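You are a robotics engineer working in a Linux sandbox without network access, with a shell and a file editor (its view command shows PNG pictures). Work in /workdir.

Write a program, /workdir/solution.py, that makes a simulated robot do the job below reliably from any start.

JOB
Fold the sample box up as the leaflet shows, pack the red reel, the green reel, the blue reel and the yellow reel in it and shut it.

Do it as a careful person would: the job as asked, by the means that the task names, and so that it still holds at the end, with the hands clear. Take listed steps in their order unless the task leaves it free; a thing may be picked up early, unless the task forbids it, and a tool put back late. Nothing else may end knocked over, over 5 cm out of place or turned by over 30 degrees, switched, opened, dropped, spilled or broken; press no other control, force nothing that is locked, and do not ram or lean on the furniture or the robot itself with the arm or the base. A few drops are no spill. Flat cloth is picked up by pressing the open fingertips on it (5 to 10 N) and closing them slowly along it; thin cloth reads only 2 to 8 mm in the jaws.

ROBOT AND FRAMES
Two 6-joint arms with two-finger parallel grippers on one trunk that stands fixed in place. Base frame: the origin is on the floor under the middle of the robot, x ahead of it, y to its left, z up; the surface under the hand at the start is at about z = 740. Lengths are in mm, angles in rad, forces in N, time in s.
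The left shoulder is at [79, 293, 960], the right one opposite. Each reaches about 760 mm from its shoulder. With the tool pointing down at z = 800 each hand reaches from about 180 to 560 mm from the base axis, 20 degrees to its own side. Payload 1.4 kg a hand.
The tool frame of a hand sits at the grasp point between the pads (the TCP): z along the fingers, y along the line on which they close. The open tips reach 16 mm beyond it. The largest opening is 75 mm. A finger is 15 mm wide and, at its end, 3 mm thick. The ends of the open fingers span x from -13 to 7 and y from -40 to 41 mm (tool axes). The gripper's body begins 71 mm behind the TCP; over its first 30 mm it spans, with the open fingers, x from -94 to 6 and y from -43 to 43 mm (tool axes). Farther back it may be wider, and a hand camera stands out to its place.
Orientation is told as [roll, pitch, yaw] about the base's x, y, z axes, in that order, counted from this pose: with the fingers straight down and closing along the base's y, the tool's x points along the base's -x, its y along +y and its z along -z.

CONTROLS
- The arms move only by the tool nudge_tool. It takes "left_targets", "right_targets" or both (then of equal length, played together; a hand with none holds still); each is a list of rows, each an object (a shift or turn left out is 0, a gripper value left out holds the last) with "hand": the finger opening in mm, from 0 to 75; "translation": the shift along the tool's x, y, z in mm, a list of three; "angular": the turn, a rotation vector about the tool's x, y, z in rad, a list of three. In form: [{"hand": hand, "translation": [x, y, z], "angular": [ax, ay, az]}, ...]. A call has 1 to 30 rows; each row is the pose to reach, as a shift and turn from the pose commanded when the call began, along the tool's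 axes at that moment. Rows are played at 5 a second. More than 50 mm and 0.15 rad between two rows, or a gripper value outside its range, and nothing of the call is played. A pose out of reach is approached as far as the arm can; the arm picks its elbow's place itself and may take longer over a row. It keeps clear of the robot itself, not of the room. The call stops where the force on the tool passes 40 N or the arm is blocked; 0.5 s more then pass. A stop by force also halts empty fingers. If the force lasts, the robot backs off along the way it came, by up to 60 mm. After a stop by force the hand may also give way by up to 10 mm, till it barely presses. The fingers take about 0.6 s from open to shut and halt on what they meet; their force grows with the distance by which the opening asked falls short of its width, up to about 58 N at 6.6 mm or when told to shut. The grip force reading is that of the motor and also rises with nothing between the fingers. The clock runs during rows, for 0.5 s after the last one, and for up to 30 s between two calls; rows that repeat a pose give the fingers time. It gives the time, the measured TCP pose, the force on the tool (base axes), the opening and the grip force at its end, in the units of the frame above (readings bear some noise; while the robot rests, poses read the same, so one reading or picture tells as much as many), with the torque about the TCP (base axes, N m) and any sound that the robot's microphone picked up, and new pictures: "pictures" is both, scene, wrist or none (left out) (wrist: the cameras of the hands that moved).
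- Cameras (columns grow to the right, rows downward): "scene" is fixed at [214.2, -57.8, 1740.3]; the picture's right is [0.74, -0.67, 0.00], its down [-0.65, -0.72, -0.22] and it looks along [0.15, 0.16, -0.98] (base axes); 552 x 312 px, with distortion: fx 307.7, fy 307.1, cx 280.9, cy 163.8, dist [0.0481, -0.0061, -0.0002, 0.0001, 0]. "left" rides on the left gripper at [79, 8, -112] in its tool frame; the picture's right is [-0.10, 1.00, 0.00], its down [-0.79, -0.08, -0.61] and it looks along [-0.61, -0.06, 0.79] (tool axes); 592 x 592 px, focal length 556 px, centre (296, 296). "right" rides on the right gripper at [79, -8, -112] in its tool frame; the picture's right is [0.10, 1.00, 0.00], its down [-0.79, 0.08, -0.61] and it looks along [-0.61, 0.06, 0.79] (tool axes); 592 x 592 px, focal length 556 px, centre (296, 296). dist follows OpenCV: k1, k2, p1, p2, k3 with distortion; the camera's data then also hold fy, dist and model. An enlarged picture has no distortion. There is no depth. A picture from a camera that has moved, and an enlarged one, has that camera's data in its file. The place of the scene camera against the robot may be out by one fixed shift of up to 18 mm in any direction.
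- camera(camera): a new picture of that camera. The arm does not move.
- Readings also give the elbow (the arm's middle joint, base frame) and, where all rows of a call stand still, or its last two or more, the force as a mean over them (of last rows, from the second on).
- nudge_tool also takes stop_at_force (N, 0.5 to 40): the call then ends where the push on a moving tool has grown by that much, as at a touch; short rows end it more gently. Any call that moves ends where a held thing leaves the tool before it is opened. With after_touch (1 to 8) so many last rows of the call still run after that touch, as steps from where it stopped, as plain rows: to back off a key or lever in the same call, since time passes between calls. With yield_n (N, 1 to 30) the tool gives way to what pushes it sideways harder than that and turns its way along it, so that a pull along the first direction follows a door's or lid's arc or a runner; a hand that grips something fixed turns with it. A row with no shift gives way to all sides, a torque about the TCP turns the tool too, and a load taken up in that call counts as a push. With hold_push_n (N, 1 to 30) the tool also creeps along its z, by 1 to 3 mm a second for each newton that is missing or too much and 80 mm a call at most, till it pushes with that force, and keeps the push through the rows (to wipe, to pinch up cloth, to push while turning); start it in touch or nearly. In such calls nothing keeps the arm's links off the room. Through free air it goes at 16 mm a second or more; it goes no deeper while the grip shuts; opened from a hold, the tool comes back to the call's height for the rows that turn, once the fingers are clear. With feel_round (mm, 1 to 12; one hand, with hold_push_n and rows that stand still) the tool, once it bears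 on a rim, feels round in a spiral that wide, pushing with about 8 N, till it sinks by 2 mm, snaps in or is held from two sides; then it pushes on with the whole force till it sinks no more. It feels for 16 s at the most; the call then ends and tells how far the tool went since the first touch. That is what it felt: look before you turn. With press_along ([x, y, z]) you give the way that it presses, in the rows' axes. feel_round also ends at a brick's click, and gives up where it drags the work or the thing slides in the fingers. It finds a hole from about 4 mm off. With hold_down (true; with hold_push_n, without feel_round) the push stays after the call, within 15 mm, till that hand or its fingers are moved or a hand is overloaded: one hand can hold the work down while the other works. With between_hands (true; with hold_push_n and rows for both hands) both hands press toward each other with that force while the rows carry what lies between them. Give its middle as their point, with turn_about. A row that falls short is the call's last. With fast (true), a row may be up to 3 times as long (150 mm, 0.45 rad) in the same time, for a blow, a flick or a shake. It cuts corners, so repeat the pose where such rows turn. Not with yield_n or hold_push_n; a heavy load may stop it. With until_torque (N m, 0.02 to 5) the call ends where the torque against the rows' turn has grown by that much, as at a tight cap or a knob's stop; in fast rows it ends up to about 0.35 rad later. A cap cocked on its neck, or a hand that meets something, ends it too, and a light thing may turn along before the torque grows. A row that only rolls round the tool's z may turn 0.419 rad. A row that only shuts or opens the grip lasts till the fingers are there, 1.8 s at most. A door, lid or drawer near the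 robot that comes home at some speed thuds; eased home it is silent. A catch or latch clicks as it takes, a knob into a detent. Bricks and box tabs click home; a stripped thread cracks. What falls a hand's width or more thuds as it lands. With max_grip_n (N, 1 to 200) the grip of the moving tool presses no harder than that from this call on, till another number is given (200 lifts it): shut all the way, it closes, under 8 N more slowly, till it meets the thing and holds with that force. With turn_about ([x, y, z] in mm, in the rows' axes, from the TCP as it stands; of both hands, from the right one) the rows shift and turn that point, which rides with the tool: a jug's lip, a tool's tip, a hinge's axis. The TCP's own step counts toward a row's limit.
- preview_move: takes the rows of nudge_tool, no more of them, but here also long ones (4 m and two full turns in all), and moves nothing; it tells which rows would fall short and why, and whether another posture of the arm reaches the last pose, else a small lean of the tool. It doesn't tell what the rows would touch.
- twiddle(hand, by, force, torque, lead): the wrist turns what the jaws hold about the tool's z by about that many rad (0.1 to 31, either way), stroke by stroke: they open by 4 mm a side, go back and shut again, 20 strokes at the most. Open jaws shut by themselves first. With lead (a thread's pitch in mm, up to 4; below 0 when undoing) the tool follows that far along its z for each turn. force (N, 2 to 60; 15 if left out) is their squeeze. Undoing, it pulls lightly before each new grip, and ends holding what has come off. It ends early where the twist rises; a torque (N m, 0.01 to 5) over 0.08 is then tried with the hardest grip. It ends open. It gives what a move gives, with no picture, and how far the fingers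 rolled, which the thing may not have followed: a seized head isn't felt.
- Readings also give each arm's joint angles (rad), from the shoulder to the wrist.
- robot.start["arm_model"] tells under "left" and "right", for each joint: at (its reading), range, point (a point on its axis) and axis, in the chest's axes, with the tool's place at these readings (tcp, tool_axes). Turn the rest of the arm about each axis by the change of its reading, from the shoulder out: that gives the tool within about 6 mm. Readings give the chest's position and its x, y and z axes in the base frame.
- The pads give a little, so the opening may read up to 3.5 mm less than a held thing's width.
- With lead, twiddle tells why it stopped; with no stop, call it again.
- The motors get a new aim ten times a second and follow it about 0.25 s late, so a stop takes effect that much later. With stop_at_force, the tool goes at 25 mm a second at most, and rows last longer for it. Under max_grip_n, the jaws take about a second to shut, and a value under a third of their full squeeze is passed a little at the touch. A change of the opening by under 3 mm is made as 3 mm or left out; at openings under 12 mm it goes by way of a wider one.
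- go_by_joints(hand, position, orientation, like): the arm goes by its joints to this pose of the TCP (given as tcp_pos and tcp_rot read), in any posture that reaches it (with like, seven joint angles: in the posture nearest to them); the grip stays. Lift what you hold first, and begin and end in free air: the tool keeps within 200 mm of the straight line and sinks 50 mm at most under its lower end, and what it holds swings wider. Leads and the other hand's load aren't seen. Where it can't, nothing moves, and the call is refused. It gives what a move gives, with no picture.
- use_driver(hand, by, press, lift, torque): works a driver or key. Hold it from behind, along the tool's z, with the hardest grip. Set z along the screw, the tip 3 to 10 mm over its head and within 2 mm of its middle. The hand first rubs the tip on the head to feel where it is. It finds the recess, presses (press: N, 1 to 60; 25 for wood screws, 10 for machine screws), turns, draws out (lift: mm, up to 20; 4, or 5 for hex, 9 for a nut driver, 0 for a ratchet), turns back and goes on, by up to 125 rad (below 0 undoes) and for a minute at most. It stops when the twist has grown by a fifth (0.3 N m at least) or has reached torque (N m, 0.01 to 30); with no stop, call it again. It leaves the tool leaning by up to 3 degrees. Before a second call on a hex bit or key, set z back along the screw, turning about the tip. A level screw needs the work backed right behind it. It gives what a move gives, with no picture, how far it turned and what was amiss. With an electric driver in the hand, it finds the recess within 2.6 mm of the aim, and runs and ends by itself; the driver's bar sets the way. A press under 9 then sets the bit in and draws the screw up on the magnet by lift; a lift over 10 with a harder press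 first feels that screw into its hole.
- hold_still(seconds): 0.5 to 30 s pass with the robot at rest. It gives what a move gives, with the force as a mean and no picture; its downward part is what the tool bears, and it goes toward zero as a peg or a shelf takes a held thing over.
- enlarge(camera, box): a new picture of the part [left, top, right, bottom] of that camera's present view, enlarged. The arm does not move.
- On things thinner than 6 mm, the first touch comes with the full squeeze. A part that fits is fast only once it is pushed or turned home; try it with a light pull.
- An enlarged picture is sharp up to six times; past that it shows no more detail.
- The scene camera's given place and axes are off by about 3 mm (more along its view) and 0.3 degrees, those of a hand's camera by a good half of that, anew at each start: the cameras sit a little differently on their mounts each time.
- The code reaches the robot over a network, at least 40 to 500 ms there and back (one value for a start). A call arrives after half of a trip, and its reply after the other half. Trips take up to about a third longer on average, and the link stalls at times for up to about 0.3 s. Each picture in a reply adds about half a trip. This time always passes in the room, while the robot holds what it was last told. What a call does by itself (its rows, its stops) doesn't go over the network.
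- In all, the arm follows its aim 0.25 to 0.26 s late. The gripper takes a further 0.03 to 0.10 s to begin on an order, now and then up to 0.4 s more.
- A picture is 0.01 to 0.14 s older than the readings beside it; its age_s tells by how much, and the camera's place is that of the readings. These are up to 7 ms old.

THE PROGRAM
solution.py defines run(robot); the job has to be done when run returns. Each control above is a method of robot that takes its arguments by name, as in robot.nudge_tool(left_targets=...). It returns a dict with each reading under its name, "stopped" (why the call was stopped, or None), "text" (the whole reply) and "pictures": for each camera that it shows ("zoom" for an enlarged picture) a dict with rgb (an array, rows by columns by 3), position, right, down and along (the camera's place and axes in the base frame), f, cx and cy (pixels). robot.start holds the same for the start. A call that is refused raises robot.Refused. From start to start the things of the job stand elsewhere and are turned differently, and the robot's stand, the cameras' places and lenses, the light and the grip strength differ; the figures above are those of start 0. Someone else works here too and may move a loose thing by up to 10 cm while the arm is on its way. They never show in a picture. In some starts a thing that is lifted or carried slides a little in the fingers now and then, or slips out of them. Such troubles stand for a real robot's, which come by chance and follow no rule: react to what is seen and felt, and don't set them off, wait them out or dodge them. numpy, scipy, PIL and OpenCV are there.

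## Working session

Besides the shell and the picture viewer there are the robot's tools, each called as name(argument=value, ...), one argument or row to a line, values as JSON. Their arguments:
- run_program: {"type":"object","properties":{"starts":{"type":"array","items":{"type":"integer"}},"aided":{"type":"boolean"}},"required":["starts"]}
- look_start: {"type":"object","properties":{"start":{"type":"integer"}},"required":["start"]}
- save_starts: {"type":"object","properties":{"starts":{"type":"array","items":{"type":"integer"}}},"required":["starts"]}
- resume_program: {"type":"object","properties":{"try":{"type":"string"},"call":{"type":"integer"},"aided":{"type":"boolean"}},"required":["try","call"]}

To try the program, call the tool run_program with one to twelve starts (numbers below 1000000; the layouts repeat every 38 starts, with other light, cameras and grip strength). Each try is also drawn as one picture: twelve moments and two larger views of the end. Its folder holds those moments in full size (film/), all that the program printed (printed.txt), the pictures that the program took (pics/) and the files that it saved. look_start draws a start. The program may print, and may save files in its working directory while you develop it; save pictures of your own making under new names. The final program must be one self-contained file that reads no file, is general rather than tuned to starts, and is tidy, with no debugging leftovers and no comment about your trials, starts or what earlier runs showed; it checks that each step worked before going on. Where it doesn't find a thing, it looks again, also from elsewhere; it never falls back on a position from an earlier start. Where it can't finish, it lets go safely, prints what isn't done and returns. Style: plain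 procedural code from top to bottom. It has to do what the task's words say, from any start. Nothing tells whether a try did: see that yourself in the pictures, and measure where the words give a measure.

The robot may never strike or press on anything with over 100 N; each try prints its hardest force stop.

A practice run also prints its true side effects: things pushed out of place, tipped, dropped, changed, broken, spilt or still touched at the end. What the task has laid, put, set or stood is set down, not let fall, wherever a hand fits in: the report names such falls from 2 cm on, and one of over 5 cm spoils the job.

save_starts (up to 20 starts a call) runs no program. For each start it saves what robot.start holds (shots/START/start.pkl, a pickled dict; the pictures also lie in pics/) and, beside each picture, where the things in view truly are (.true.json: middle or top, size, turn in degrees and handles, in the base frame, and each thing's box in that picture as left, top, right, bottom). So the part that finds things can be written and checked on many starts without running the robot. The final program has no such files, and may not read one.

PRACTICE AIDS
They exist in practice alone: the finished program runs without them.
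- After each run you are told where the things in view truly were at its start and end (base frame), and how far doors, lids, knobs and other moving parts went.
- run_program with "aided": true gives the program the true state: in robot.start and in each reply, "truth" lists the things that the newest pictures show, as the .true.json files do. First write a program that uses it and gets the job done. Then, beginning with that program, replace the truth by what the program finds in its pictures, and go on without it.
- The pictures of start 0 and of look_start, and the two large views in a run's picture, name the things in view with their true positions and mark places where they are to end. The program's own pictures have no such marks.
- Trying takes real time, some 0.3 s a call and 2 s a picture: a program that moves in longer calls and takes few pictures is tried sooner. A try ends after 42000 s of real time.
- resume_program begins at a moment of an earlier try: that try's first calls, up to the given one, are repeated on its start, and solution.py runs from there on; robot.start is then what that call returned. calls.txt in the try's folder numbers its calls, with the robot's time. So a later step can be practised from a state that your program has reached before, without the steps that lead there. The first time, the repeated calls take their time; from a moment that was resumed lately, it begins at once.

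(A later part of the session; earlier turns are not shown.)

View /workdir/runs/113_start4/film.png

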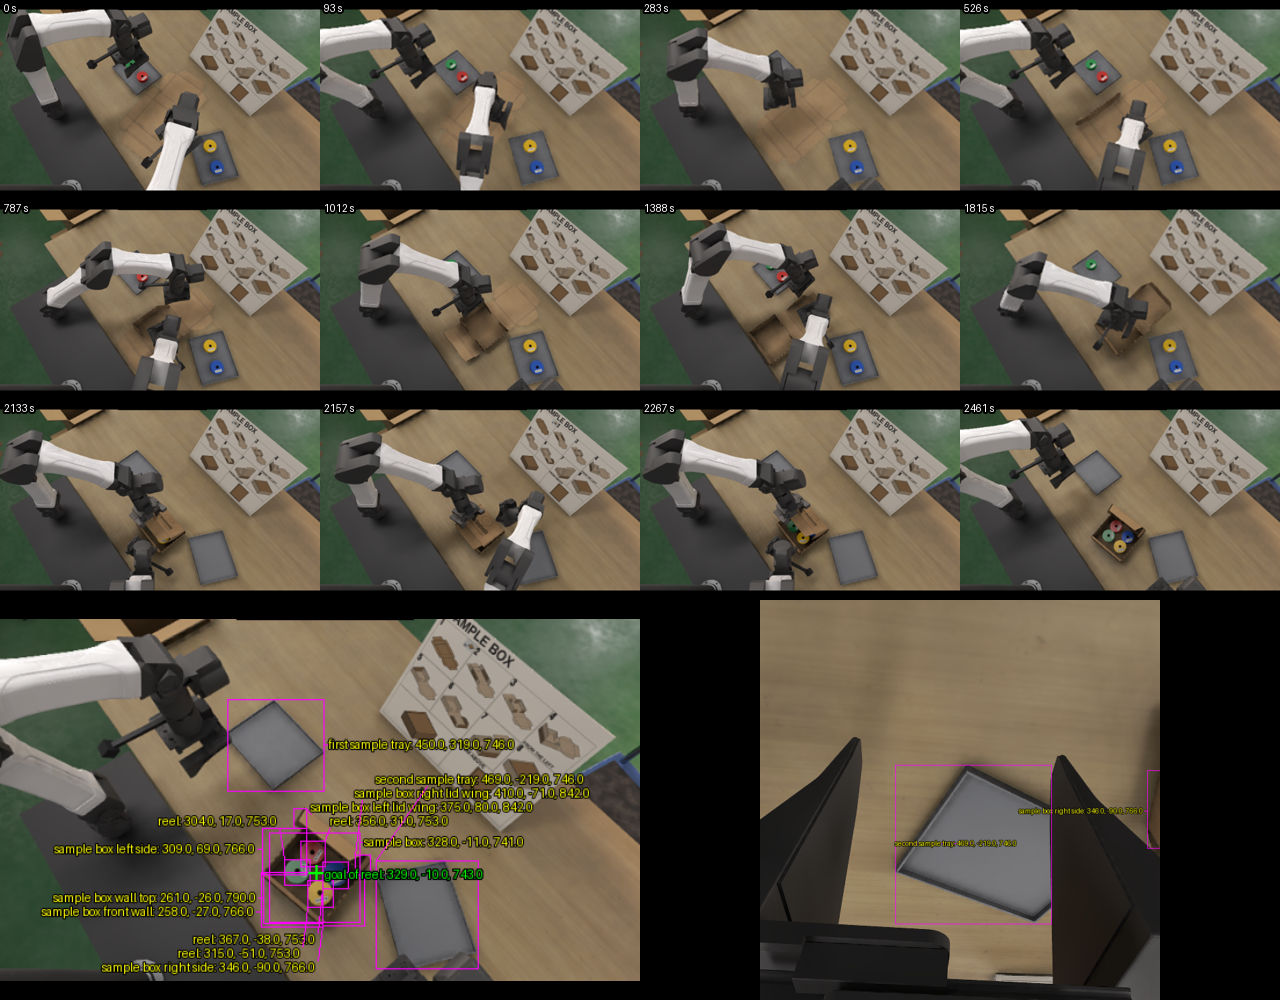

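```bash
cd /workdir && ls && wc -l src/*.py && cat b.sh && cat src/a_arm.py
```

```text
b.sh
ck
dev
gap.sh
go.sh
mk.sh
mont.py
pics
rect.py
runs
shots
solution.py
src
start0
summ.py
  385 src/a_arm.py
  423 src/b_eye.py
  308 src/c_steps.py
  112 src/c_z_front.py
  108 src/c_zy_reels.py
  153 src/c_zz_lid.py
   40 src/d_job.py
    5 src/e0.py
    6 src/e1.py
    7 src/e2.py
   20 src/e3.py
   15 src/e4.py
   32 src/e5.py
    8 src/e6.py
   11 src/e7.py
   11 src/e8.py
  197 src/y_aid.py
 1841 total
#!/bin/bash
# usage: b.sh experiment [mock start]
cd /workdir; cat src/a_arm.py src/b_eye.py src/c_*.py src/d_job.py src/y_aid.py src/$1.py > solution.py
MOCK=1 python3 dev/mock.py ${2:-18} 2>&1 | grep -v -e "^ *[~^]" -e "^  File" -e Traceback | tail -${3:-8}
"""Folds a roll-front mailer from its flat blank, packs four reels in it and shuts it.

Lengths are in mm.  The box frame has its origin on the table under the middle of the box's
floor, u towards the lid, v to the left and z up.
"""
import re
from types import SimpleNamespace

import cv2
import numpy as np
from scipy.optimize import least_squares, minimize
from scipy.spatial.distance import cdist
from scipy.spatial.transform import Rotation

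TABLE = 740.0
HANDS = ('left', 'right')
SIDE = {'left': 1, 'right': -1}
OTHER = {'left': 'right', 'right': 'left'}
X, Y, UP = np.eye(3)

# What is known at present: the box's place (x, y, heading), the angles of its creases in degrees, the trays and the arms.
now = SimpleNamespace(robot=None, reply=None, sounds='', box=None, first_x=None, folds={}, trays=[], arms={})


class Trouble(Exception):
    """A step did not go as planned."""


# ---------------------------------------------------------------- kinematics

JOINTS = [0, 1, 3, 4, 5, 6]                                  # the joints that move
STIFFNESS = np.array([80, 80, 80, 10, 10, 10.0])             # N m / rad
FRICTION = np.array([4, 13, 11, 10, 8, 8.0]) / 1000          # rad by which a joint trails its aim
PLAY = np.array([2.4, 0, 0, 0, 0, 0]) / 1000                 # backlash behind the encoders, rad
FLEX = 0.1                                                   # give behind the encoders, as a share of the motor's
# An arm's errors: joint zeros, shift and turn of its foot, shift and turn of its camera.
ERROR_SPREAD = np.array([.01, .03, .03, .06, .03, .03, 8, 4, 3, .012, .02, .025, 1.3, 1.3, 1.3, .003, .003, .003])


def turn(axis, angle):
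    x, y, z = axis
    cross = np.array([[0, -z, y], [z, 0, -x], [-y, x, 0]])
    return np.eye(3) + np.sin(angle) * cross + (1 - np.cos(angle)) * cross @ cross


def matrix(rotvec):
    return Rotation.from_rotvec(rotvec).as_matrix()


def vector(rotation):
    return Rotation.from_matrix(rotation).as_rotvec()


DOWN = np.diag([-1.0, 1.0, -1.0])


def facing(heading, lean=0.0):
    """Tool axes with the camera looking along the heading and the fingers leaning that way."""
    return turn(UP, heading) @ turn(Y, -lean) @ DOWN


def forward(arm, q):
    """Nominal tool position, tool axes and Jacobian at the joint angles q."""
    R, shift, points, axes = np.eye(3), np.zeros(3), [], []
    for point, axis, angle in zip(arm.points, arm.axes, q - arm.zero):
        points.append(R @ point + shift)
        axes.append(R @ axis)
        step = turn(axis, angle)
        shift, R = shift + R @ (point - step @ point), R @ step
    p, axes = R @ arm.tcp + shift, np.array(axes)
    return p, R @ arm.tool, np.vstack([np.cross(axes, p - np.array(points)).T, axes.T])


def inverse(arm, p, R, q):
    """Joint angles near q that put the tool at a true pose, and how far they miss it."""
    foot, tilt = arm.points[0], matrix(arm.error[9:12])
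    p, R = foot + tilt.T @ (p - foot - arm.error[6:9]), tilt.T @ R
    weight = np.array([1, 1, 1, 200, 200, 200.0])
    for _ in range(60):
        at, axes, J = forward(arm, q)
        miss = np.r_[p - at, vector(R @ axes.T)] * weight
        if np.abs(miss).max() < .05:
            break
        J = J * weight[:, None]
        step = np.linalg.solve(J.T @ J + 25 * np.eye(6), J.T @ miss)
        q = q + step * min(1, .4 / np.abs(step).max())
    return q, np.abs(miss).max()


def true_pose(arm, q, error=None):
    """Tool pose at the true joint angles q, with the foot where it really stands."""
    error = arm.error if error is None else error
    p, R, _ = forward(arm, q)
    foot, tilt = arm.points[0], matrix(error[9:12])
    return foot + error[6:9] + tilt @ (p - foot), tilt @ R


def joints_read(hand):
    return np.array(now.reply[hand + '_joint angles'])[JOINTS]


def joints_unflexed(hand):
    """The joint readings, less the give that the encoders do not see."""
    arm, q = now.arms[hand], joints_read(hand)
    return q - FLEX * (arm.aim - q) - PLAY * arm.trail / FRICTION


def tool_pose(hand):
    arm = now.arms[hand]
    return true_pose(arm, joints_unflexed(hand) + arm.error[:6])


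def opening(hand):
    return now.reply[hand + '_opening']


# ---------------------------------------------------------------- motion

def call(control, **arguments):
    try:
        reply = getattr(now.robot, control)(**arguments)
    except now.robot.Refused as refusal:
        raise Trouble(f'{control} was refused: {refusal}')
    if 'left_tcp_pos' in reply:
        now.reply = reply
    now.sounds += ' '.join(line for line in reply['text'].split('\n') if line.startswith('heard'))
    return reply


def way(at, axes, tip=(0, 0, 0), push=(0, 0, 0), jaw=None, rows=None, twist=(0, 0, 0)):
    """A waypoint: the tool point `tip` is to be at `at`, and to give the force `push` and the torque `twist` (N mm)."""
    return dict(at=np.array(at, float), axes=axes, tip=np.array(tip, float), push=np.array(push, float), jaw=jaw, rows=rows,
                twist=np.array(twist, float))


def take_reading(hand):
    """Takes the arm's measured pose for its commanded one, as the robot does after a stop."""
    arm = now.arms[hand]
    arm.sent = np.array(now.reply[hand + '_tcp_pos']), Rotation.from_euler('xyz', now.reply[hand + '_tcp_rot']).as_matrix() @ DOWN
    arm.aim, arm.trail = joints_read(hand), np.zeros(6)
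    arm.q = arm.aim + arm.error[:6]
    arm.goal = way(*true_pose(arm, arm.q))


def anchor(hand):
    """Commands the arm to where it is, so that the next rows start from a known pose."""
    take_reading(hand)
    call('go_by_joints', hand=hand, position=list(now.reply[hand + '_tcp_pos']), orientation=list(now.reply[hand + '_tcp_rot']))


def set_up(robot):
    now.robot, now.reply = robot, robot.start
    chest = np.array(robot.start['chest position'])
    for hand in HANDS:
        model = robot.start['arm_model'][hand]
        axes = np.array(model['axis'])[JOINTS]
        now.arms[hand] = SimpleNamespace(
            zero=np.array(model['at'])[JOINTS], limits=np.array(model['range'])[JOINTS],
            points=np.array(model['point'])[JOINTS] + chest, axes=axes / np.linalg.norm(axes, axis=1)[:, None],
            tcp=np.array(model['tcp']) + chest, tool=Rotation.from_matrix(np.array(model['tool_axes']).T).as_matrix(),
            error=np.zeros(18))
        anchor(hand)


def between(start, end, step, angle, least=1):
    """Poses from just after `start` up to `end`, at most a step and an angle apart."""
    swing = vector(start[1].T @ end[1])
    n = int(max(least, np.ceil(np.linalg.norm(end[0] - start[0]) / step), np.ceil(np.linalg.norm(swing) / angle)))
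    return [(start[0] + (end[0] - start[0]) * i / n, start[1] @ matrix(swing * i / n)) for i in range(1, n + 1)]


def filled_in(hand, ways, step):
    """One waypoint for each row of the path through `ways`."""
    last, rows = now.arms[hand].goal, []
    for w in ways:
        if w['jaw'] is None:
            w = dict(w, jaw=last['jaw'])
        jaw = opening(hand) if last['jaw'] is None else last['jaw']
        start = last['at'] + last['axes'] @ (w['tip'] - last['tip']), last['axes']
        poses = between(start, (w['at'], w['axes']), step, .11, w['rows'] or max(1, np.linalg.norm(w['push'] - last['push']) // 6))
        for i, (at, axes) in enumerate(poses, 1):
            share = i / len(poses)
            push, twist = (last[key] + (w[key] - last[key]) * share for key in ('push', 'twist'))
            rows.append(way(at, axes, w['tip'], push, None if w['jaw'] is None else jaw + (w['jaw'] - jaw) * share, twist=twist))
        last = w
    return rows


def leaning(arm, w, q, lowest, highest):
    """Joint angles within bounds that bring the tool's point to a waypoint, and whether a slight lean is enough for that."""
    def miss(q):
        p, R = true_pose(arm, q)
        return np.r_[p + R @ w['tip'] - w['at'], 15 * vector(R @ w['axes'].T)]

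    fit = least_squares(miss, np.clip(q, lowest + .001, highest - .001), bounds=(lowest, highest))
    return fit.x, np.linalg.norm(fit.fun) < 3.5


def aims(hand, rows):
    """For each row the joints' aim, led by their friction and by the give that its push needs."""
    arm = now.arms[hand]
    q, trail, out = arm.q, arm.trail, []
    for row in rows:
        reached, miss = inverse(arm, row['at'] - row['axes'] @ row['tip'], row['axes'], q)
        q, trail = reached, np.clip(trail + 3 * (reached - q), -FRICTION, FRICTION)
        _, R, J = forward(arm, q)
        torque = J.T @ np.r_[row['push'], np.cross(R @ row['tip'], row['push']) + row['twist']] / 1000
        lead = (1 + FLEX) * (trail + torque / STIFFNESS) + PLAY * trail / FRICTION - arm.error[:6]
        lowest, highest = (arm.limits + [.01, -.01]).T - lead
        possible = miss < 1 and (lowest < q).all() and (q < highest).all()
        if not possible:
            q, possible = leaning(arm, row, q, lowest, highest)
        out.append(SimpleNamespace(q=q, trail=trail, aim=q + lead, goal=row, possible=possible, pose=forward(arm, q + lead)[:2]))
    return out


def move(step=30, settle=1, options=None, **paths):
    """Moves the named hands through their waypoints together."""
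    rows = {hand: filled_in(hand, ways if isinstance(ways, list) else [ways], step) for hand, ways in paths.items()}
    count = max(map(len, rows.values())) + settle
    plans = {hand: aims(hand, r + r[-1:] * (count - len(r))) for hand, r in rows.items()}
    for hand, plan in plans.items():
        for row in plan:
            if not row.possible:
                raise Trouble(f'the {hand} hand cannot reach {row.goal["at"].round()}')
    while count:
        count -= play({hand: plan[-count:] for hand, plan in plans.items()}, options or {})


def play(plans, options):
    """Sends as much of the plans as one call takes, and tells how many of their rows are done."""
    targets, numbers, poses = {hand: [] for hand in plans}, [], {hand: now.arms[hand].sent for hand in plans}
    for number, rows in enumerate(zip(*plans.values())):
        parts = max(len(between(poses[hand], row.pose, 48, .145)) for hand, row in zip(plans, rows))
        if len(numbers) + parts > 30:
            break
        numbers += [number] * parts
        for hand, row in zip(plans, rows):
            start, axes = now.arms[hand].sent
            jaw = {} if row.goal['jaw'] is None else {'hand': float(np.clip(row.goal['jaw'], 0, 75))}
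            targets[hand] += [dict(jaw, translation=(axes.T @ (p - start)).tolist(), angular=vector(axes.T @ R).tolist())
                              for p, R in between(poses[hand], row.pose, 48, .145, parts)]
            poses[hand] = row.pose
    reply = call('nudge_tool', **{hand + '_targets': rows for hand, rows in targets.items()}, **options)
    if reply['stopped'] or 'out of reach' in reply['text']:
        idle = {hand: now.arms[hand].goal for hand in HANDS if hand not in plans}
        for hand in HANDS:
            take_reading(hand)
        slipped = re.search(r'row (\d+) \((\w+) hand\): the held thing left', reply['text'])
        if not slipped or not targets[slipped[2]][int(slipped[1]) - 1].get('hand'):
            raise Trouble(f"a move was cut short: {reply['stopped'] or 'out of reach'}")
        if idle:                                             # the open fingers only brushed something: carry on
            move(**idle)
        return numbers[int(slipped[1]) - 1]
    for hand, plan in plans.items():
        arm, row = now.arms[hand], plan[numbers[-1]]
        arm.sent, arm.q, arm.trail, arm.aim, arm.goal = row.pose, row.q, row.trail, row.aim, row.goal
    return numbers[-1] + 1


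def lag(hand):
    """How far the tool's point is from its waypoint."""
    w = now.arms[hand].goal
    p, R = tool_pose(hand)
    return w['at'] - p - R @ w['tip']


def needed_push(hand, most):
    """The push that takes up most of the hand's lag."""
    arm = now.arms[hand]
    _, R, J = forward(arm, arm.q)
    J = J[:3] + np.cross(J[3:].T, R @ arm.goal['tip']).T
    push = arm.goal['push'] + .7 * np.linalg.solve(J * (1 + FLEX) / STIFFNESS @ J.T / 1000, lag(hand))
    return push * min(1, most / np.linalg.norm(push))


def travel(hand, goal, height=885):
    """Waypoints up, across in joint space and down to the goal."""
    arm = now.arms[hand]
    ends = []
    for w in arm.goal, goal:
        p = w['at'] - w['axes'] @ w['tip']
        ends.append((np.array([p[0], p[1], max(p[2], height)]), w['axes']))
    lowest, highest = (arm.limits + [.04, -.04]).T + arm.error[:6]
    start, end = inverse(arm, *ends[0], arm.q)[0], posture(hand, *ends[1])
    ways = []
    for q in np.linspace(start, end, int(np.abs(end - start).max() / .15) + 2):
        p, R = true_pose(arm, q)
        q = inverse(arm, np.maximum(p, [-np.inf, -np.inf, height]), R, q)[0]
        ways.append(way(*true_pose(arm, np.clip(q, lowest, highest))))
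    ways[-1]['jaw'] = goal['jaw']
    return ways + [goal]


def posture(hand, p, R):
    """The elbow-up joint angles for a pose, with the wrist rolled the short way."""
    arm = now.arms[hand]
    reach = p - arm.points[0]
    azimuth = np.arctan2(reach[1], reach[0])
    heading = np.arctan2(-R[0, 1], R[1, 1])
    roll = (heading - azimuth + np.pi) % (2 * np.pi) - np.pi
    sense = np.sign(arm.axes[0][2])
    return inverse(arm, p, R, np.array([sense * azimuth, .6, 1.7, 1, 1.57, -sense * roll]))[0]


def in_reach(hand, w, margin=.04):
    arm, p = now.arms[hand], w['at'] - w['axes'] @ w['tip']
    q, miss = inverse(arm, p, w['axes'], posture(hand, p, w['axes']))
    q = q - arm.error[:6]
    return miss < 1 and np.minimum(q - arm.limits[:, 0], arm.limits[:, 1] - q).min() > margin


def park(*hands):
    for hand in hands:
        move(**{hand: travel(hand, way([250, SIDE[hand] * 300, 930], facing(0), jaw=75))})


def raised(w, height):
    return dict(w, at=w['at'] + UP * height)


def stay(hand, push):
    """The waypoint where a hand has really got to."""
    w = now.arms[hand].goal
    return dict(w, at=w['at'] - lag(hand), push=np.array(push, float), twist=np.zeros(3), rows=3)


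def grip(hand, w, force):
    """Shuts the fingers at a waypoint and tells the opening that is left."""
    now.arms[hand].goal['jaw'] = 0
    move(settle=2, options=dict(max_grip_n=force), **{hand: dict(w, jaw=0, rows=5)})
    return opening(hand)


def lift_off(hand, height=70):
    w = now.arms[hand].goal
    move(**{hand: [way(w['at'], w['axes'], w['tip']), way(w['at'] + UP * height, w['axes'], w['tip'])]})


def work(hand, ways, holder=None, most=16, down=None, least=None):
    """Takes a hand through waypoints with whatever push they need, while the holder takes that push up."""
    held = holder and now.arms[holder].goal
    for w in ways:
        push = needed_push(hand, most)
        if least is not None:
            push = push + least * max(0, 1 - push @ least / (least @ least))
        paths = {hand: dict(w, push=push if down is None else np.r_[push[:2], -down])}
        if holder:
            level = paths[hand]['push'] * [1, 1, 0] * .7
            paths[holder] = dict(held, push=held['push'] * UP - level, twist=-np.cross(w['at'] - held['at'], level) * UP)
        move(**paths)


def ease_off(hand, ways, holder):
    """Takes a hand back through waypoints while its push dies away."""
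    push, held = now.arms[hand].goal['push'], now.arms[holder].goal
    move(**{hand: [dict(w, push=push * max(0, 1 - 2 * i / len(ways))) for i, w in enumerate(ways, 1)],
            holder: dict(held, push=held['push'] * UP, twist=np.zeros(3), rows=len(ways) // 2)})


def let_go():
    """Takes both hands off whatever they were at, and parks them."""
    for hand in HANDS:
        eased = dict(stay(hand, (0, 0, 0)), jaw=None)
        move(options=dict(max_grip_n=200), **{hand: [eased, dict(eased, jaw=min(75, opening(hand) + 20))]})
    for hand in sorted(HANDS, key=lambda hand: -tool_pose(hand)[0][2]):
        p, R = tool_pose(hand)
        for back, up in (25, 60), (25, 30), (0, 30), (25, 0):
            ways = [way(p - R[:, 2] * back, R), way(p - R[:, 2] * back + UP * up, R)]
            if p[2] < 915 and all(row.possible for row in aims(hand, filled_in(hand, ways, 12))):
                move(step=12, **{hand: ways})
                break
        anchor(hand)
        park(hand)


def in_box(u, v, z):
    """A point of the box frame in the base frame."""
    return turn(UP, now.box[2]) @ [u, v, z] + [now.box[0], now.box[1], TABLE]


def with_box(axes):
    """Axes or a direction of the box frame in the base frame."""
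    return turn(UP, now.box[2]) @ axes
```

```bash
cd /workdir && cat src/b_eye.py
```

```text
# ---------------------------------------------------------------- the blank

CARD = 2.8


def both_sides(cuts):
    return cuts + [[(u, -v) for u, v in reversed(cut)] for cut in cuts]


# Panel: its parent, the ends of its crease and its cut edges (card on the left hand).
PANELS = {
    'base': (None, [], both_sides([[(-67, 26.3), (-67, 62.7), (-62.1, 62.7), (-62.1, 26.3), (-67, 26.3)]])),
    'front': ('base', [(-71.6, -81.8), (-71.6, 81.8)], both_sides([[(-76, 81.8), (-119, 81.8)]])),
    'top': ('front', [(-119.7, -78.2), (-119.7, 78.2)], both_sides([[(-120, 78.2), (-126, 78.2)]])),
    'inner': ('top', [(-126.4, -78.2), (-126.4, 78.2)],
              both_sides([[(-127, 78.2), (-170.7, 75.3), (-170.7, 61), (-173.9, 59.5), (-173.9, 28.5), (-170.7, 27), (-170.7, 0)]])),
    'back': ('base', [(71.5, 80.8), (71.5, -80.8)], both_sides([[(119, 80.8), (72, 80.8)]])),
    'lid': ('back', [(119.6, 76.9), (119.6, -76.9)], both_sides([[(250.7, 76.8), (244, 76.8)]])),
    'tuck': ('lid', [(250.7, 71.5), (250.7, -71.5)], both_sides([[(290.2, 0), (290.2, 60.3), (251, 71.5)]])),
    'left side': ('base', [(-68.2, 81.5), (68.2, 81.5)], [[(67.7, 128.1), (-67.7, 128.1)]]),
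    'left front ear': ('left side', [(-68.2, 83.9), (-68.2, 126.4)],
                       [[(-68.5, 126.4), (-107, 126.4), (-127, 116.2), (-127, 83.9), (-68.5, 83.9)]]),
    'left back ear': ('left side', [(68.2, 126.4), (68.2, 84.1)],
                      [[(68.5, 84.1), (122.6, 84.1), (122.6, 117), (103.5, 126.4), (68.5, 126.4)]]),
    'left wing': ('lid', [(125, 76.9), (243.5, 76.9)],
                  [[(243.5, 77.5), (229, 115.8), (168.5, 115.8), (155, 108.5), (139.5, 98), (131, 90), (126.5, 83), (125, 77.5)]]),
}
PANELS.update({name.replace('left', 'right'): (parent.replace('left', 'right'), both_sides([crease])[1], both_sides(cuts)[1:])
               for name, (parent, crease, cuts) in PANELS.items() if 'left' in name})


def panel_pose(name, folds):
    """Turn and shift that take a panel's middle plane from the flat blank to its folded place."""
    parent, crease, _ = PANELS[name]
    if parent is None:
        return np.eye(3), UP * CARD / 2
    R, shift = panel_pose(parent, folds)
    hinge, end = np.array([(*point, 0) for point in crease])
    fold = turn(np.sign(end - hinge), np.radians(folds.get(name, 0)))
    return R @ fold, shift + R @ (hinge - fold @ hinge)


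def lies_flat(name, folds):
    return name is None or abs(folds.get(name, 0)) < 3 and lies_flat(PANELS[name][0], folds)


def hangs_on(name, creases):
    return name is not None and (name in creases or hangs_on(PANELS[name][0], creases))


def panel_shape(name):
    """The convex outline of a panel in the flat blank."""
    creases = [crease for other, (parent, crease, _) in PANELS.items() if name in (other, parent)]
    return cv2.convexHull(np.float32(sum(creases + PANELS[name][2], [])))[:, 0]


def flat_edges(cuts, step=3):
    """Points along edges on the upper face of the flat blank, and the edges' outward normals."""
    points, along = [], []
    for cut in cuts:
        for a, b in zip(cut, cut[1:]):
            a, b = np.array([*a, CARD]), np.array([*b, CARD])
            length = np.linalg.norm(b - a)
            n = max(1, int(length / step))
            points += [a + (b - a) * (i + .5) / n for i in range(n)]
            along += [(b - a) / length] * n
    return np.array(points), np.cross(along, UP)


def placed(points, box):
    return points @ turn(UP, box[2]).T + [box[0], box[1], TABLE]


# ---------------------------------------------------------------- pictures

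REDNESS = np.float32([1, -1.45, .45])                        # of log colours; tells card from wood in any light


def shoot(hand):
    """A hand camera's picture, with what is needed to tell where it was taken from."""
    view = dict(call('camera', camera=hand)['pictures'][hand], hand=hand, q=joints_unflexed(hand), jaw=opening(hand))
    p, R, _ = forward(now.arms[hand], joints_read(hand))
    axes = Rotation.from_matrix(np.column_stack([view['right'], view['down'], view['along']])).as_matrix()
    view['mount'] = R.T @ (view['position'] - p), R.T @ axes
    return view


def camera_pose(view, error=None):
    arm = now.arms[view['hand']]
    error = arm.error if error is None else error
    p, R = true_pose(arm, view['q'] + error[:6], error)
    return p + R @ (view['mount'][0] + error[12:15]), R @ matrix(error[15:18]) @ view['mount'][1]


def project(view, pose, points):
    d = (points - pose[0]) @ pose[1]
    return view['f'] * d[..., :2] / np.maximum(d[..., 2:], 1) + [view['cx'] - .5, view['cy'] - .5]


def past_fingers(view):
    """The mask of what a hand camera sees past its own gripper."""
    mask, gap = np.ones(np.shape(view['rgb'])[:2], np.uint8), view['jaw'] / 2
    parts = [[(x, s * y, z) for xs, ys, z in (((7, -8), (gap, gap + 3), 16), ((7, -80), (gap, gap + 27), -60)) for x in xs for y in ys]
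             for s in (1, -1)] + [[(x, y, z) for x in (7, -94) for y in (-65, 65) for z in (-62, -100)]]
    for part in parts:
        cv2.fillConvexPoly(mask, cv2.convexHull(project(view, view['mount'], np.array(part)).round().astype(np.int32)), 0)
    return cv2.erode(mask, np.ones((9, 9)))


def edge_maps(view, blur):
    """Slopes of brightness and of hue, where the picture shows card or table top, and that mask."""
    rgb = np.asarray(view['rgb']).astype(np.float32)
    bright = np.log(cv2.GaussianBlur(rgb, (0, 0), blur) + 8)[..., 1]
    hue = np.log(cv2.GaussianBlur(rgb, (0, 0), max(blur, 1.5)) + 8) @ REDNESS
    r, g, b = cv2.split(cv2.GaussianBlur(rgb, (0, 0), 1))
    warm = ((r > 1.15 * b) & (g > 25) & (r > .98 * g)).astype(np.uint8)
    warm = cv2.morphologyEx(warm, cv2.MORPH_CLOSE, cv2.getStructuringElement(cv2.MORPH_ELLIPSE, (19, 19)))
    warm = cv2.erode(warm * past_fingers(view), np.ones((7, 7)), borderValue=0).astype(np.float32)
    slopes = [cv2.Sobel(image, cv2.CV_32F, dx, 1 - dx) * gain / 8 * warm
              for image, gain in ((bright, blur / .03), (hue, max(blur, 1.5) / .012)) for dx in (1, 0)]
    return np.stack(slopes, -1), warm


def pixel_edges(view, pose, points, normals):
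    """Edge points in the picture, and their outward normals there."""
    pixels = project(view, pose, points)
    along = project(view, pose, points + np.cross(UP, normals)) - pixels
    across = np.stack([along[:, 1], -along[:, 0]], -1) / (np.linalg.norm(along, axis=1, keepdims=True) + 1e-9)
    return pixels, across * np.sign(((project(view, pose, points + normals) - pixels) * across).sum(1))[:, None]


def edge_score(slopes, across):
    bright = -(slopes[..., 0] * across[..., 0] + slopes[..., 1] * across[..., 1])
    hue = -(slopes[..., 2] * across[..., 0] + slopes[..., 3] * across[..., 1])
    return bright / (1 + np.abs(bright) / 2) + .6 * hue / (1 + np.abs(hue))


def sample(image, pixels):
    return cv2.remap(image, pixels[..., 0].astype(np.float32), pixels[..., 1].astype(np.float32), cv2.INTER_LINEAR)


# ---------------------------------------------------------------- calibration

BOX_SPREAD = np.array([15, 15, .05])
# Where a left hand's camera studies the blank from: u, v, z, heading, lean and sideways roll.
STUDY = [(-10, 30, 120, 0, 0, 0), (0, 130, 110, -1.5, 0, 0), (120, 110, 80, -1.5, .2, 0), (60, -20, 70, 0, .2, -.55),
         (10, 90, 70, -.3, .1, .45), (20, -30, 110, .7, .1, 0), (30, 120, 100, -2.2, .1, 0)]


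def nudged(pose, change):
    return pose[0] + change[:3], pose[1] @ matrix(change[3:])


def coarse_match(view, pose, points, normals, span):
    """The camera pose, turned so that the blank's outline falls best on the picture's edges."""
    slopes, _ = edge_maps(view, 2.5)
    height, width = slopes.shape[:2]
    dx, dy = (grid.reshape(-1, 1) for grid in np.meshgrid(*[np.arange(-span, span + 1, 3)] * 2))
    best = -np.inf, pose
    for roll in np.radians(np.arange(-6, 6.1, 1.5)):
        rolled = nudged(pose, np.array([0, 0, 0, 0, 0, roll]))
        pixels, across = pixel_edges(view, rolled, points[::2], normals[::2])
        x, y = ((pixels - [view['cx'], view['cy']]) / view['f']).T.clip(-1, 1)
        columns = (pixels[:, 0] + dx * (1 + x * x) + dy * x * y + .5).clip(0, width - 1).astype(int)
        rows = (pixels[:, 1] + dy * (1 + y * y) + dx * x * y + .5).clip(0, height - 1).astype(int)
        scores = edge_score(slopes[rows, columns], across).sum(1)
        k = scores.argmax()
        if scores[k] > best[0]:
            best = scores[k], nudged(rolled, np.array([0, 0, 0, dy[k, 0], -dx[k, 0], 0]) / view['f'])
    return best[1]


def match_outline(view, span):
    """Pairs the flat blank's edge points with edges in the picture; None if too few of them agree."""
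    outline, normals = flat_edges(cut for *_, cuts in PANELS.values() for cut in cuts)
    points, normals = placed(outline, now.box), normals @ turn(UP, now.box[2]).T
    start = coarse_match(view, camera_pose(view), points, normals, span)
    change, spread = np.zeros(6), np.array([10, 10, 10, .05, .05, .05])
    maps = {blur: edge_maps(view, blur) for blur in (1, 2)}
    for reach in 14, 10, 7, 5, 3, 2.5:
        slopes, warm = maps[2 if reach > 6 else 1]
        pixels, across = pixel_edges(view, nudged(start, change), points, normals)
        offsets = np.arange(-reach, reach + .01, .5)
        scores = edge_score(sample(slopes, pixels[:, None] + offsets[:, None] * across[:, None]), across[:, None])
        k = (scores * (1 - .3 * (offsets / reach) ** 2)).argmax(1)
        strength, seen = scores.max(1).clip(0, 1), sample(warm, pixels[:, None])[:, 0] > .9
        use = seen & (strength > .35) & (k > 0) & (k < len(offsets) - 1)
        if use.sum() < 30:
            return None
        match = SimpleNamespace(view=view, points=outline[use], across=across[use], weight=strength[use],
                                pixels=(pixels + offsets[k, None] * across)[use])
        change = least_squares(lambda c: np.r_[misfit(match, nudged(start, c), now.box), c / spread], change,
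                               loss='soft_l1' if reach > 6 else 'cauchy', f_scale=reach / 4, x_scale=spread).x
    agree = (np.abs(misfit(match, nudged(start, change), now.box) / match.weight) < 1.5).sum()
    return match if agree > 50 and agree > .6 * seen.sum() else None


def misfit(match, pose, box):
    pixels = project(match.view, pose, placed(match.points, box))
    return ((pixels - match.pixels) * match.across).sum(1) * match.weight


def set_error(arm, error):
    arm.q, arm.error = arm.q + error[:6] - arm.error[:6], error
    arm.goal = way(*true_pose(arm, arm.q), jaw=arm.goal['jaw'])


def fit_errors(matches, box):
    """Fits both arms' errors and the blank's place to all the pictures of the blank; tells by how many pixels each misses."""
    spread = np.r_[ERROR_SPREAD, ERROR_SPREAD, BOX_SPREAD]

    def residuals(x):
        errors = {'left': x[:18], 'right': x[18:36]}
        return np.concatenate([misfit(m, camera_pose(m.view, errors[m.view['hand']]), box + x[36:]) for m in matches] + [x / spread * 3])

    def loss(z):
        soft = np.arange(len(z)) < len(z) - len(spread)
        root = np.where(soft, np.sqrt(1 + z), 1)
        return np.array([np.where(soft, 2 * (root - 1), z), 1 / root, np.where(soft, -.5 / root ** 3, 0)])

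    start = np.r_[now.arms['left'].error, now.arms['right'].error, now.box - box]
    x = least_squares(residuals, start, loss=loss, f_scale=1.5, x_scale=spread, ftol=1e-4).x
    now.box = box + x[36:]
    set_error(now.arms['left'], x[:18])
    set_error(now.arms['right'], x[18:36])
    return [float(np.median(np.abs(misfit(m, camera_pose(m.view), now.box) / m.weight))) for m in matches]


def calibrate(least):
    """Looks at the flat blank from at least so many sides with each hand and fits the arms' errors to that."""
    matches, box = [], now.box
    for hand in HANDS:
        s, own = SIDE[hand], []
        for u, v, z, heading, lean, roll in STUDY:
            ways = (way(in_box(u - back, s * v, z), with_box(turn(X, s * roll) @ facing(s * heading, lean + back / 300)), jaw=75)
                    for back in (0, 40, 80))
            w = next((w for w in ways if in_reach(hand, w, .07)), None)
            if w:
                move(settle=2, **{hand: travel(hand, w, 800)})
                match = match_outline(shoot(hand), 60 if own else 120)
                if match:
                    own.append(match)
                    misses = fit_errors(matches + own, box)
        park(hand)
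        if len(own) < least or max(misses) > 3.5:
            for arm in now.arms.values():
                set_error(arm, np.zeros(18))
            raise Trouble('the pictures of the blank do not agree')
        matches += own


# ---------------------------------------------------------------- finding the box

ANGLES = np.arange(0, 116)


def panels_without(creases):
    """The panels that can be seen and do not hang on the named creases."""
    hidden = ['inner', 'left front ear', 'right front ear'] * ('inner' in now.folds)
    return [name for name in PANELS if not hangs_on(name, [*creases, *hidden]) and not (hidden and name == 'base')]


def in_sight(points, eye, folds):
    """Which points of the box frame no panel hides from the eye."""
    free = points[:, 2] > -1
    for name in PANELS:
        R, shift = panel_pose(name, folds)
        start, ray = (points - shift) @ R, (eye - points) @ R
        share = -start[:, 2] / np.where(np.abs(ray[:, 2]) < 1e-6, 1e-6, ray[:, 2])
        hit, shape = (start + share[:, None] * ray)[:, None, :2], panel_shape(name)
        side, to = np.roll(shape, -1, 0) - shape, hit - shape
        inside = (side[:, 0] * to[..., 1] - side[:, 1] * to[..., 0] > 0).all(1)
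        free &= ~(inside & (share > .02) & (share < 1) & (np.abs(start[:, 2]) > CARD / 2))
    return free


def seen_edges(view, names, folds, creased=()):
    """The panels' cut edges and some creases, as far as a view should show them: points, directions and whether they lie on the table."""
    parts = []
    for name in names:
        (R, shift), flat = panel_pose(name, folds), lies_flat(name, folds)
        points, normals = flat_edges(PANELS[name][2] + [PANELS[name][1]] * (name in creased))
        points[:, 2] = CARD / 2 * flat
        parts.append(np.column_stack([points @ R.T + shift, np.cross(UP, normals) @ R.T, np.full(len(points), flat)]))
    edges = np.concatenate(parts)
    eye = (view['pose'][0] - in_box(0, 0, 0)) @ turn(UP, now.box[2])
    return edges[in_sight(edges[:, :3], eye, folds)]


def study(hand):
    """A hand camera's picture with its maps of edges, one coarse and one fine."""
    view = shoot(hand)
    view['pose'], view['maps'] = camera_pose(view), []
    slopes, warm = edge_maps(view, 1)
    gx, gy = slopes[..., 0::2], slopes[..., 1::2]
    for blur in 3, 1.2:
        bands = [cv2.GaussianBlur(product.sum(2), (0, 0), blur + 2) for product in (gx * gx, 2 * gx * gy, gy * gy)]
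        view['maps'].append((edge_maps(view, blur)[0], np.dstack(bands + [warm])))
    return view


def likeness(view, level, edges, box):
    """For each edge point how well the picture bears it out, from -1 to 1; 0 where it cannot tell."""
    start, end = (project(view, view['pose'], placed(edges[:, :3] + edges[:, 3:6] * k, box)) for k in (0, 1))
    along = end - start
    length = np.linalg.norm(along, axis=1)
    x, y = -along[:, 1] / (length + 1e-9), along[:, 0] / (length + 1e-9)
    slopes, bands = (sample(image, start[:, None])[:, 0] for image in view['maps'][level])
    band = np.sqrt((bands[:, 0] * x * x + bands[:, 1] * x * y + bands[:, 2] * y * y).clip(0))
    score = np.where(edges[:, 6], edge_score(slopes, np.stack([x, y], -1)) / 1.6, band / (band + 1.2))
    return (score.clip(-.2, 1) - .3) * (bands[:, 3] > .9) * (length / 2).clip(0, 1)


def place_box(view, names, reach=27):
    """Fits the box's place to the edges of the named panels; tells whether they were found."""
    edges, spread = seen_edges(view, names, now.folds), np.array([reach, reach, reach / 150])
    middle = edges[:, :2].mean(0)

    def moved(change):
        heading = now.box[2] + change[2]
        return np.r_[(in_box(*middle, 0) - turn(UP, heading) @ [*middle, 0])[:2] + change[:2], heading]

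    def cost(share, level):
        return 2 * share @ share - likeness(view, level, edges, moved(share * spread)).sum()

    grid = np.stack(np.meshgrid(*[np.linspace(-1, 1, 2 * int(reach / n) + 1) for n in (2.2, 2.2, 3.3)]), -1).reshape(-1, 3)
    share = min(grid, key=lambda share: cost(share, 0))
    for level in 0, 1:
        simplex = share + np.r_[np.zeros((1, 3)), np.eye(3) / reach]
        share = minimize(cost, share, (level,), 'Nelder-Mead', options=dict(initial_simplex=simplex, xatol=.005, fatol=.01)).x
    scores = likeness(view, 1, edges, moved(share * spread))
    for telling in np.abs(edges[:, 3]) < .8, np.abs(edges[:, 4]) < .8:
        if (scores[telling] > 0).sum() < max(10, .55 * (scores[telling] != 0).sum()):
            return False
    now.box = view['box'] = moved(share * spread)
    return True


def support(views, names, angles, creased=()):
    """How well the pictures bear out the named panels' edges with some creases at these angles; edges that overlap count once."""
    total = 0
    for view in views:
        edges = seen_edges(view, names, {**now.folds, **angles}, creased) * [1, 1, 1, 1, 1, 1, 0]
        pixels = project(view, view['pose'], placed(edges[:, :3], view['box']))
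        crowd = np.exp(-cdist(pixels, pixels, 'sqeuclidean') / 18).sum(1)
        total += (likeness(view, 1, edges, view['box']) / crowd).sum()
    return total


def read_creases(views, creases):
    """Sets the creases to the angles that fit the pictures best; tells whether all of them were found."""
    for i, name in enumerate(creases):
        names = panels_without([crease for crease in creases[i + 1:] if hangs_on(crease, [name])])
        scores = np.array([support(views, names, {name: angle}) for angle in ANGLES])
        best = np.argmax(scores - .03 * np.abs(ANGLES - now.folds.get(name, 0)))
        if scores[best] < np.median(scores) + 3:
            return False
        now.folds[name] = float(ANGLES[best])
    return True


def card_map(view, xs, ys):
    """The table as the scene camera sees it, x along the rows: by how much each spot is redder than those round it."""
    axes = np.array([view['right'], view['down'], view['along']])
    d = (np.stack(np.meshgrid(xs, ys, TABLE + CARD, indexing='ij'), -1)[:, :, 0] - view['position']) @ axes.T
    flat = d[..., :2] / d[..., 2:]
    square, (k1, k2) = (flat ** 2).sum(2, keepdims=True), view.get('dist', (0, 0))[:2]
    pixels = flat * (1 + k1 * square + k2 * square ** 2) * view['f'] + [view['cx'] - .5, view['cy'] - .5]
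    rgb = cv2.GaussianBlur(sample(np.float32(view['rgb']), pixels), (0, 0), 1)
    r, g, b = cv2.split(rgb)
    warm = cv2.erode(np.float32((r > 1.2 * b) & (r > g) & (g > 25) & (r < 250)), np.ones((3, 3)))
    hue = np.log(rgb + 8) @ REDNESS
    around = cv2.GaussianBlur(hue * warm, (0, 0), 12) / (cv2.GaussianBlur(warm, (0, 0), 12) + 1e-6)
    return np.clip((hue - around) / .015, -1, 1) * warm


def silhouette(eye, heading, step, half):
    """The outline of the box on the table, seen from the eye: positive just inside and negative just outside."""
    mask = np.zeros((2 * half + 1, 2 * half + 1), np.float32)
    for name in PANELS:
        R, shift = panel_pose(name, now.folds)
        rays = (panel_shape(name) @ R[:, :2].T + shift) @ turn(UP, heading).T - eye
        shadow = (eye + rays * (CARD - eye[2]) / rays[:, 2:])[:, 1::-1]
        cv2.fillConvexPoly(mask, np.int32(np.round(shadow / step + half)), 1)
    mask = cv2.morphologyEx(mask, cv2.MORPH_CLOSE, np.ones((3, 3)))
    return mask - cv2.GaussianBlur(mask, (0, 0), 6)


def locate():
    """Finds the box to within a few centimetres with the scene camera."""
    view, step, half = call('camera', camera='scene')['pictures']['scene'], 2.5, 130
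    xs, ys = np.arange(180 - half * step, 580 + half * step, step), np.arange(-220 - half * step, 220 + half * step, step)
    card, found = card_map(view, xs, ys), []
    for heading in np.radians(np.arange(-60, 60, 1.5)):
        model = silhouette(view['position'] - [380, 0, TABLE], heading, step, half)
        _, score, _, (column, row) = cv2.minMaxLoc(cv2.matchTemplate(card, model, cv2.TM_CCORR))
        found.append((score, xs[row + half], ys[column + half], heading))
    now.box = np.array(max(found)[1:])


def look_at(hand, point, distance, heading=0, lean=0):
    """Aims a hand's camera at a point, leaning no more than asked unless the arm needs it."""
    ways = [way(point, facing(heading, lean + more), (-35, 0, distance), jaw=75) for more in np.arange(0, .8, .05)]
    move(settle=2, **{hand: travel(hand, next((w for w in ways if in_reach(hand, w, .08)), ways[-1]), 850)})


def survey(hand, look, *creases, read=None):
    """Updates the box's place and the angles of the named creases; a look is a point (u, v), a distance, a heading and a lean."""
    u, v, distance, heading, *lean = look
    views = []
    for swing, farther in (.45, 0), (-.45, 0), (0, 25), (None, 25), (.3, 50), (-.3, 50):
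        if swing is None and not views:
            park(hand)
            locate()
        look_at(hand, in_box(u, v, 0), distance + farther, now.box[2] + heading - SIDE[hand] * (swing or 0), *lean)
        view = study(hand)
        if place_box(view, panels_without(creases)):
            views = [earlier for earlier in views if np.linalg.norm((earlier['box'] - now.box) * [1, 1, 100]) < 6] + [view]
            if len(views) > 1 and (read or read_creases)(views, creases):
                now.box = np.mean([view['box'] for view in views], axis=0)
                return views
    raise Trouble('the box is not as it should be')
```

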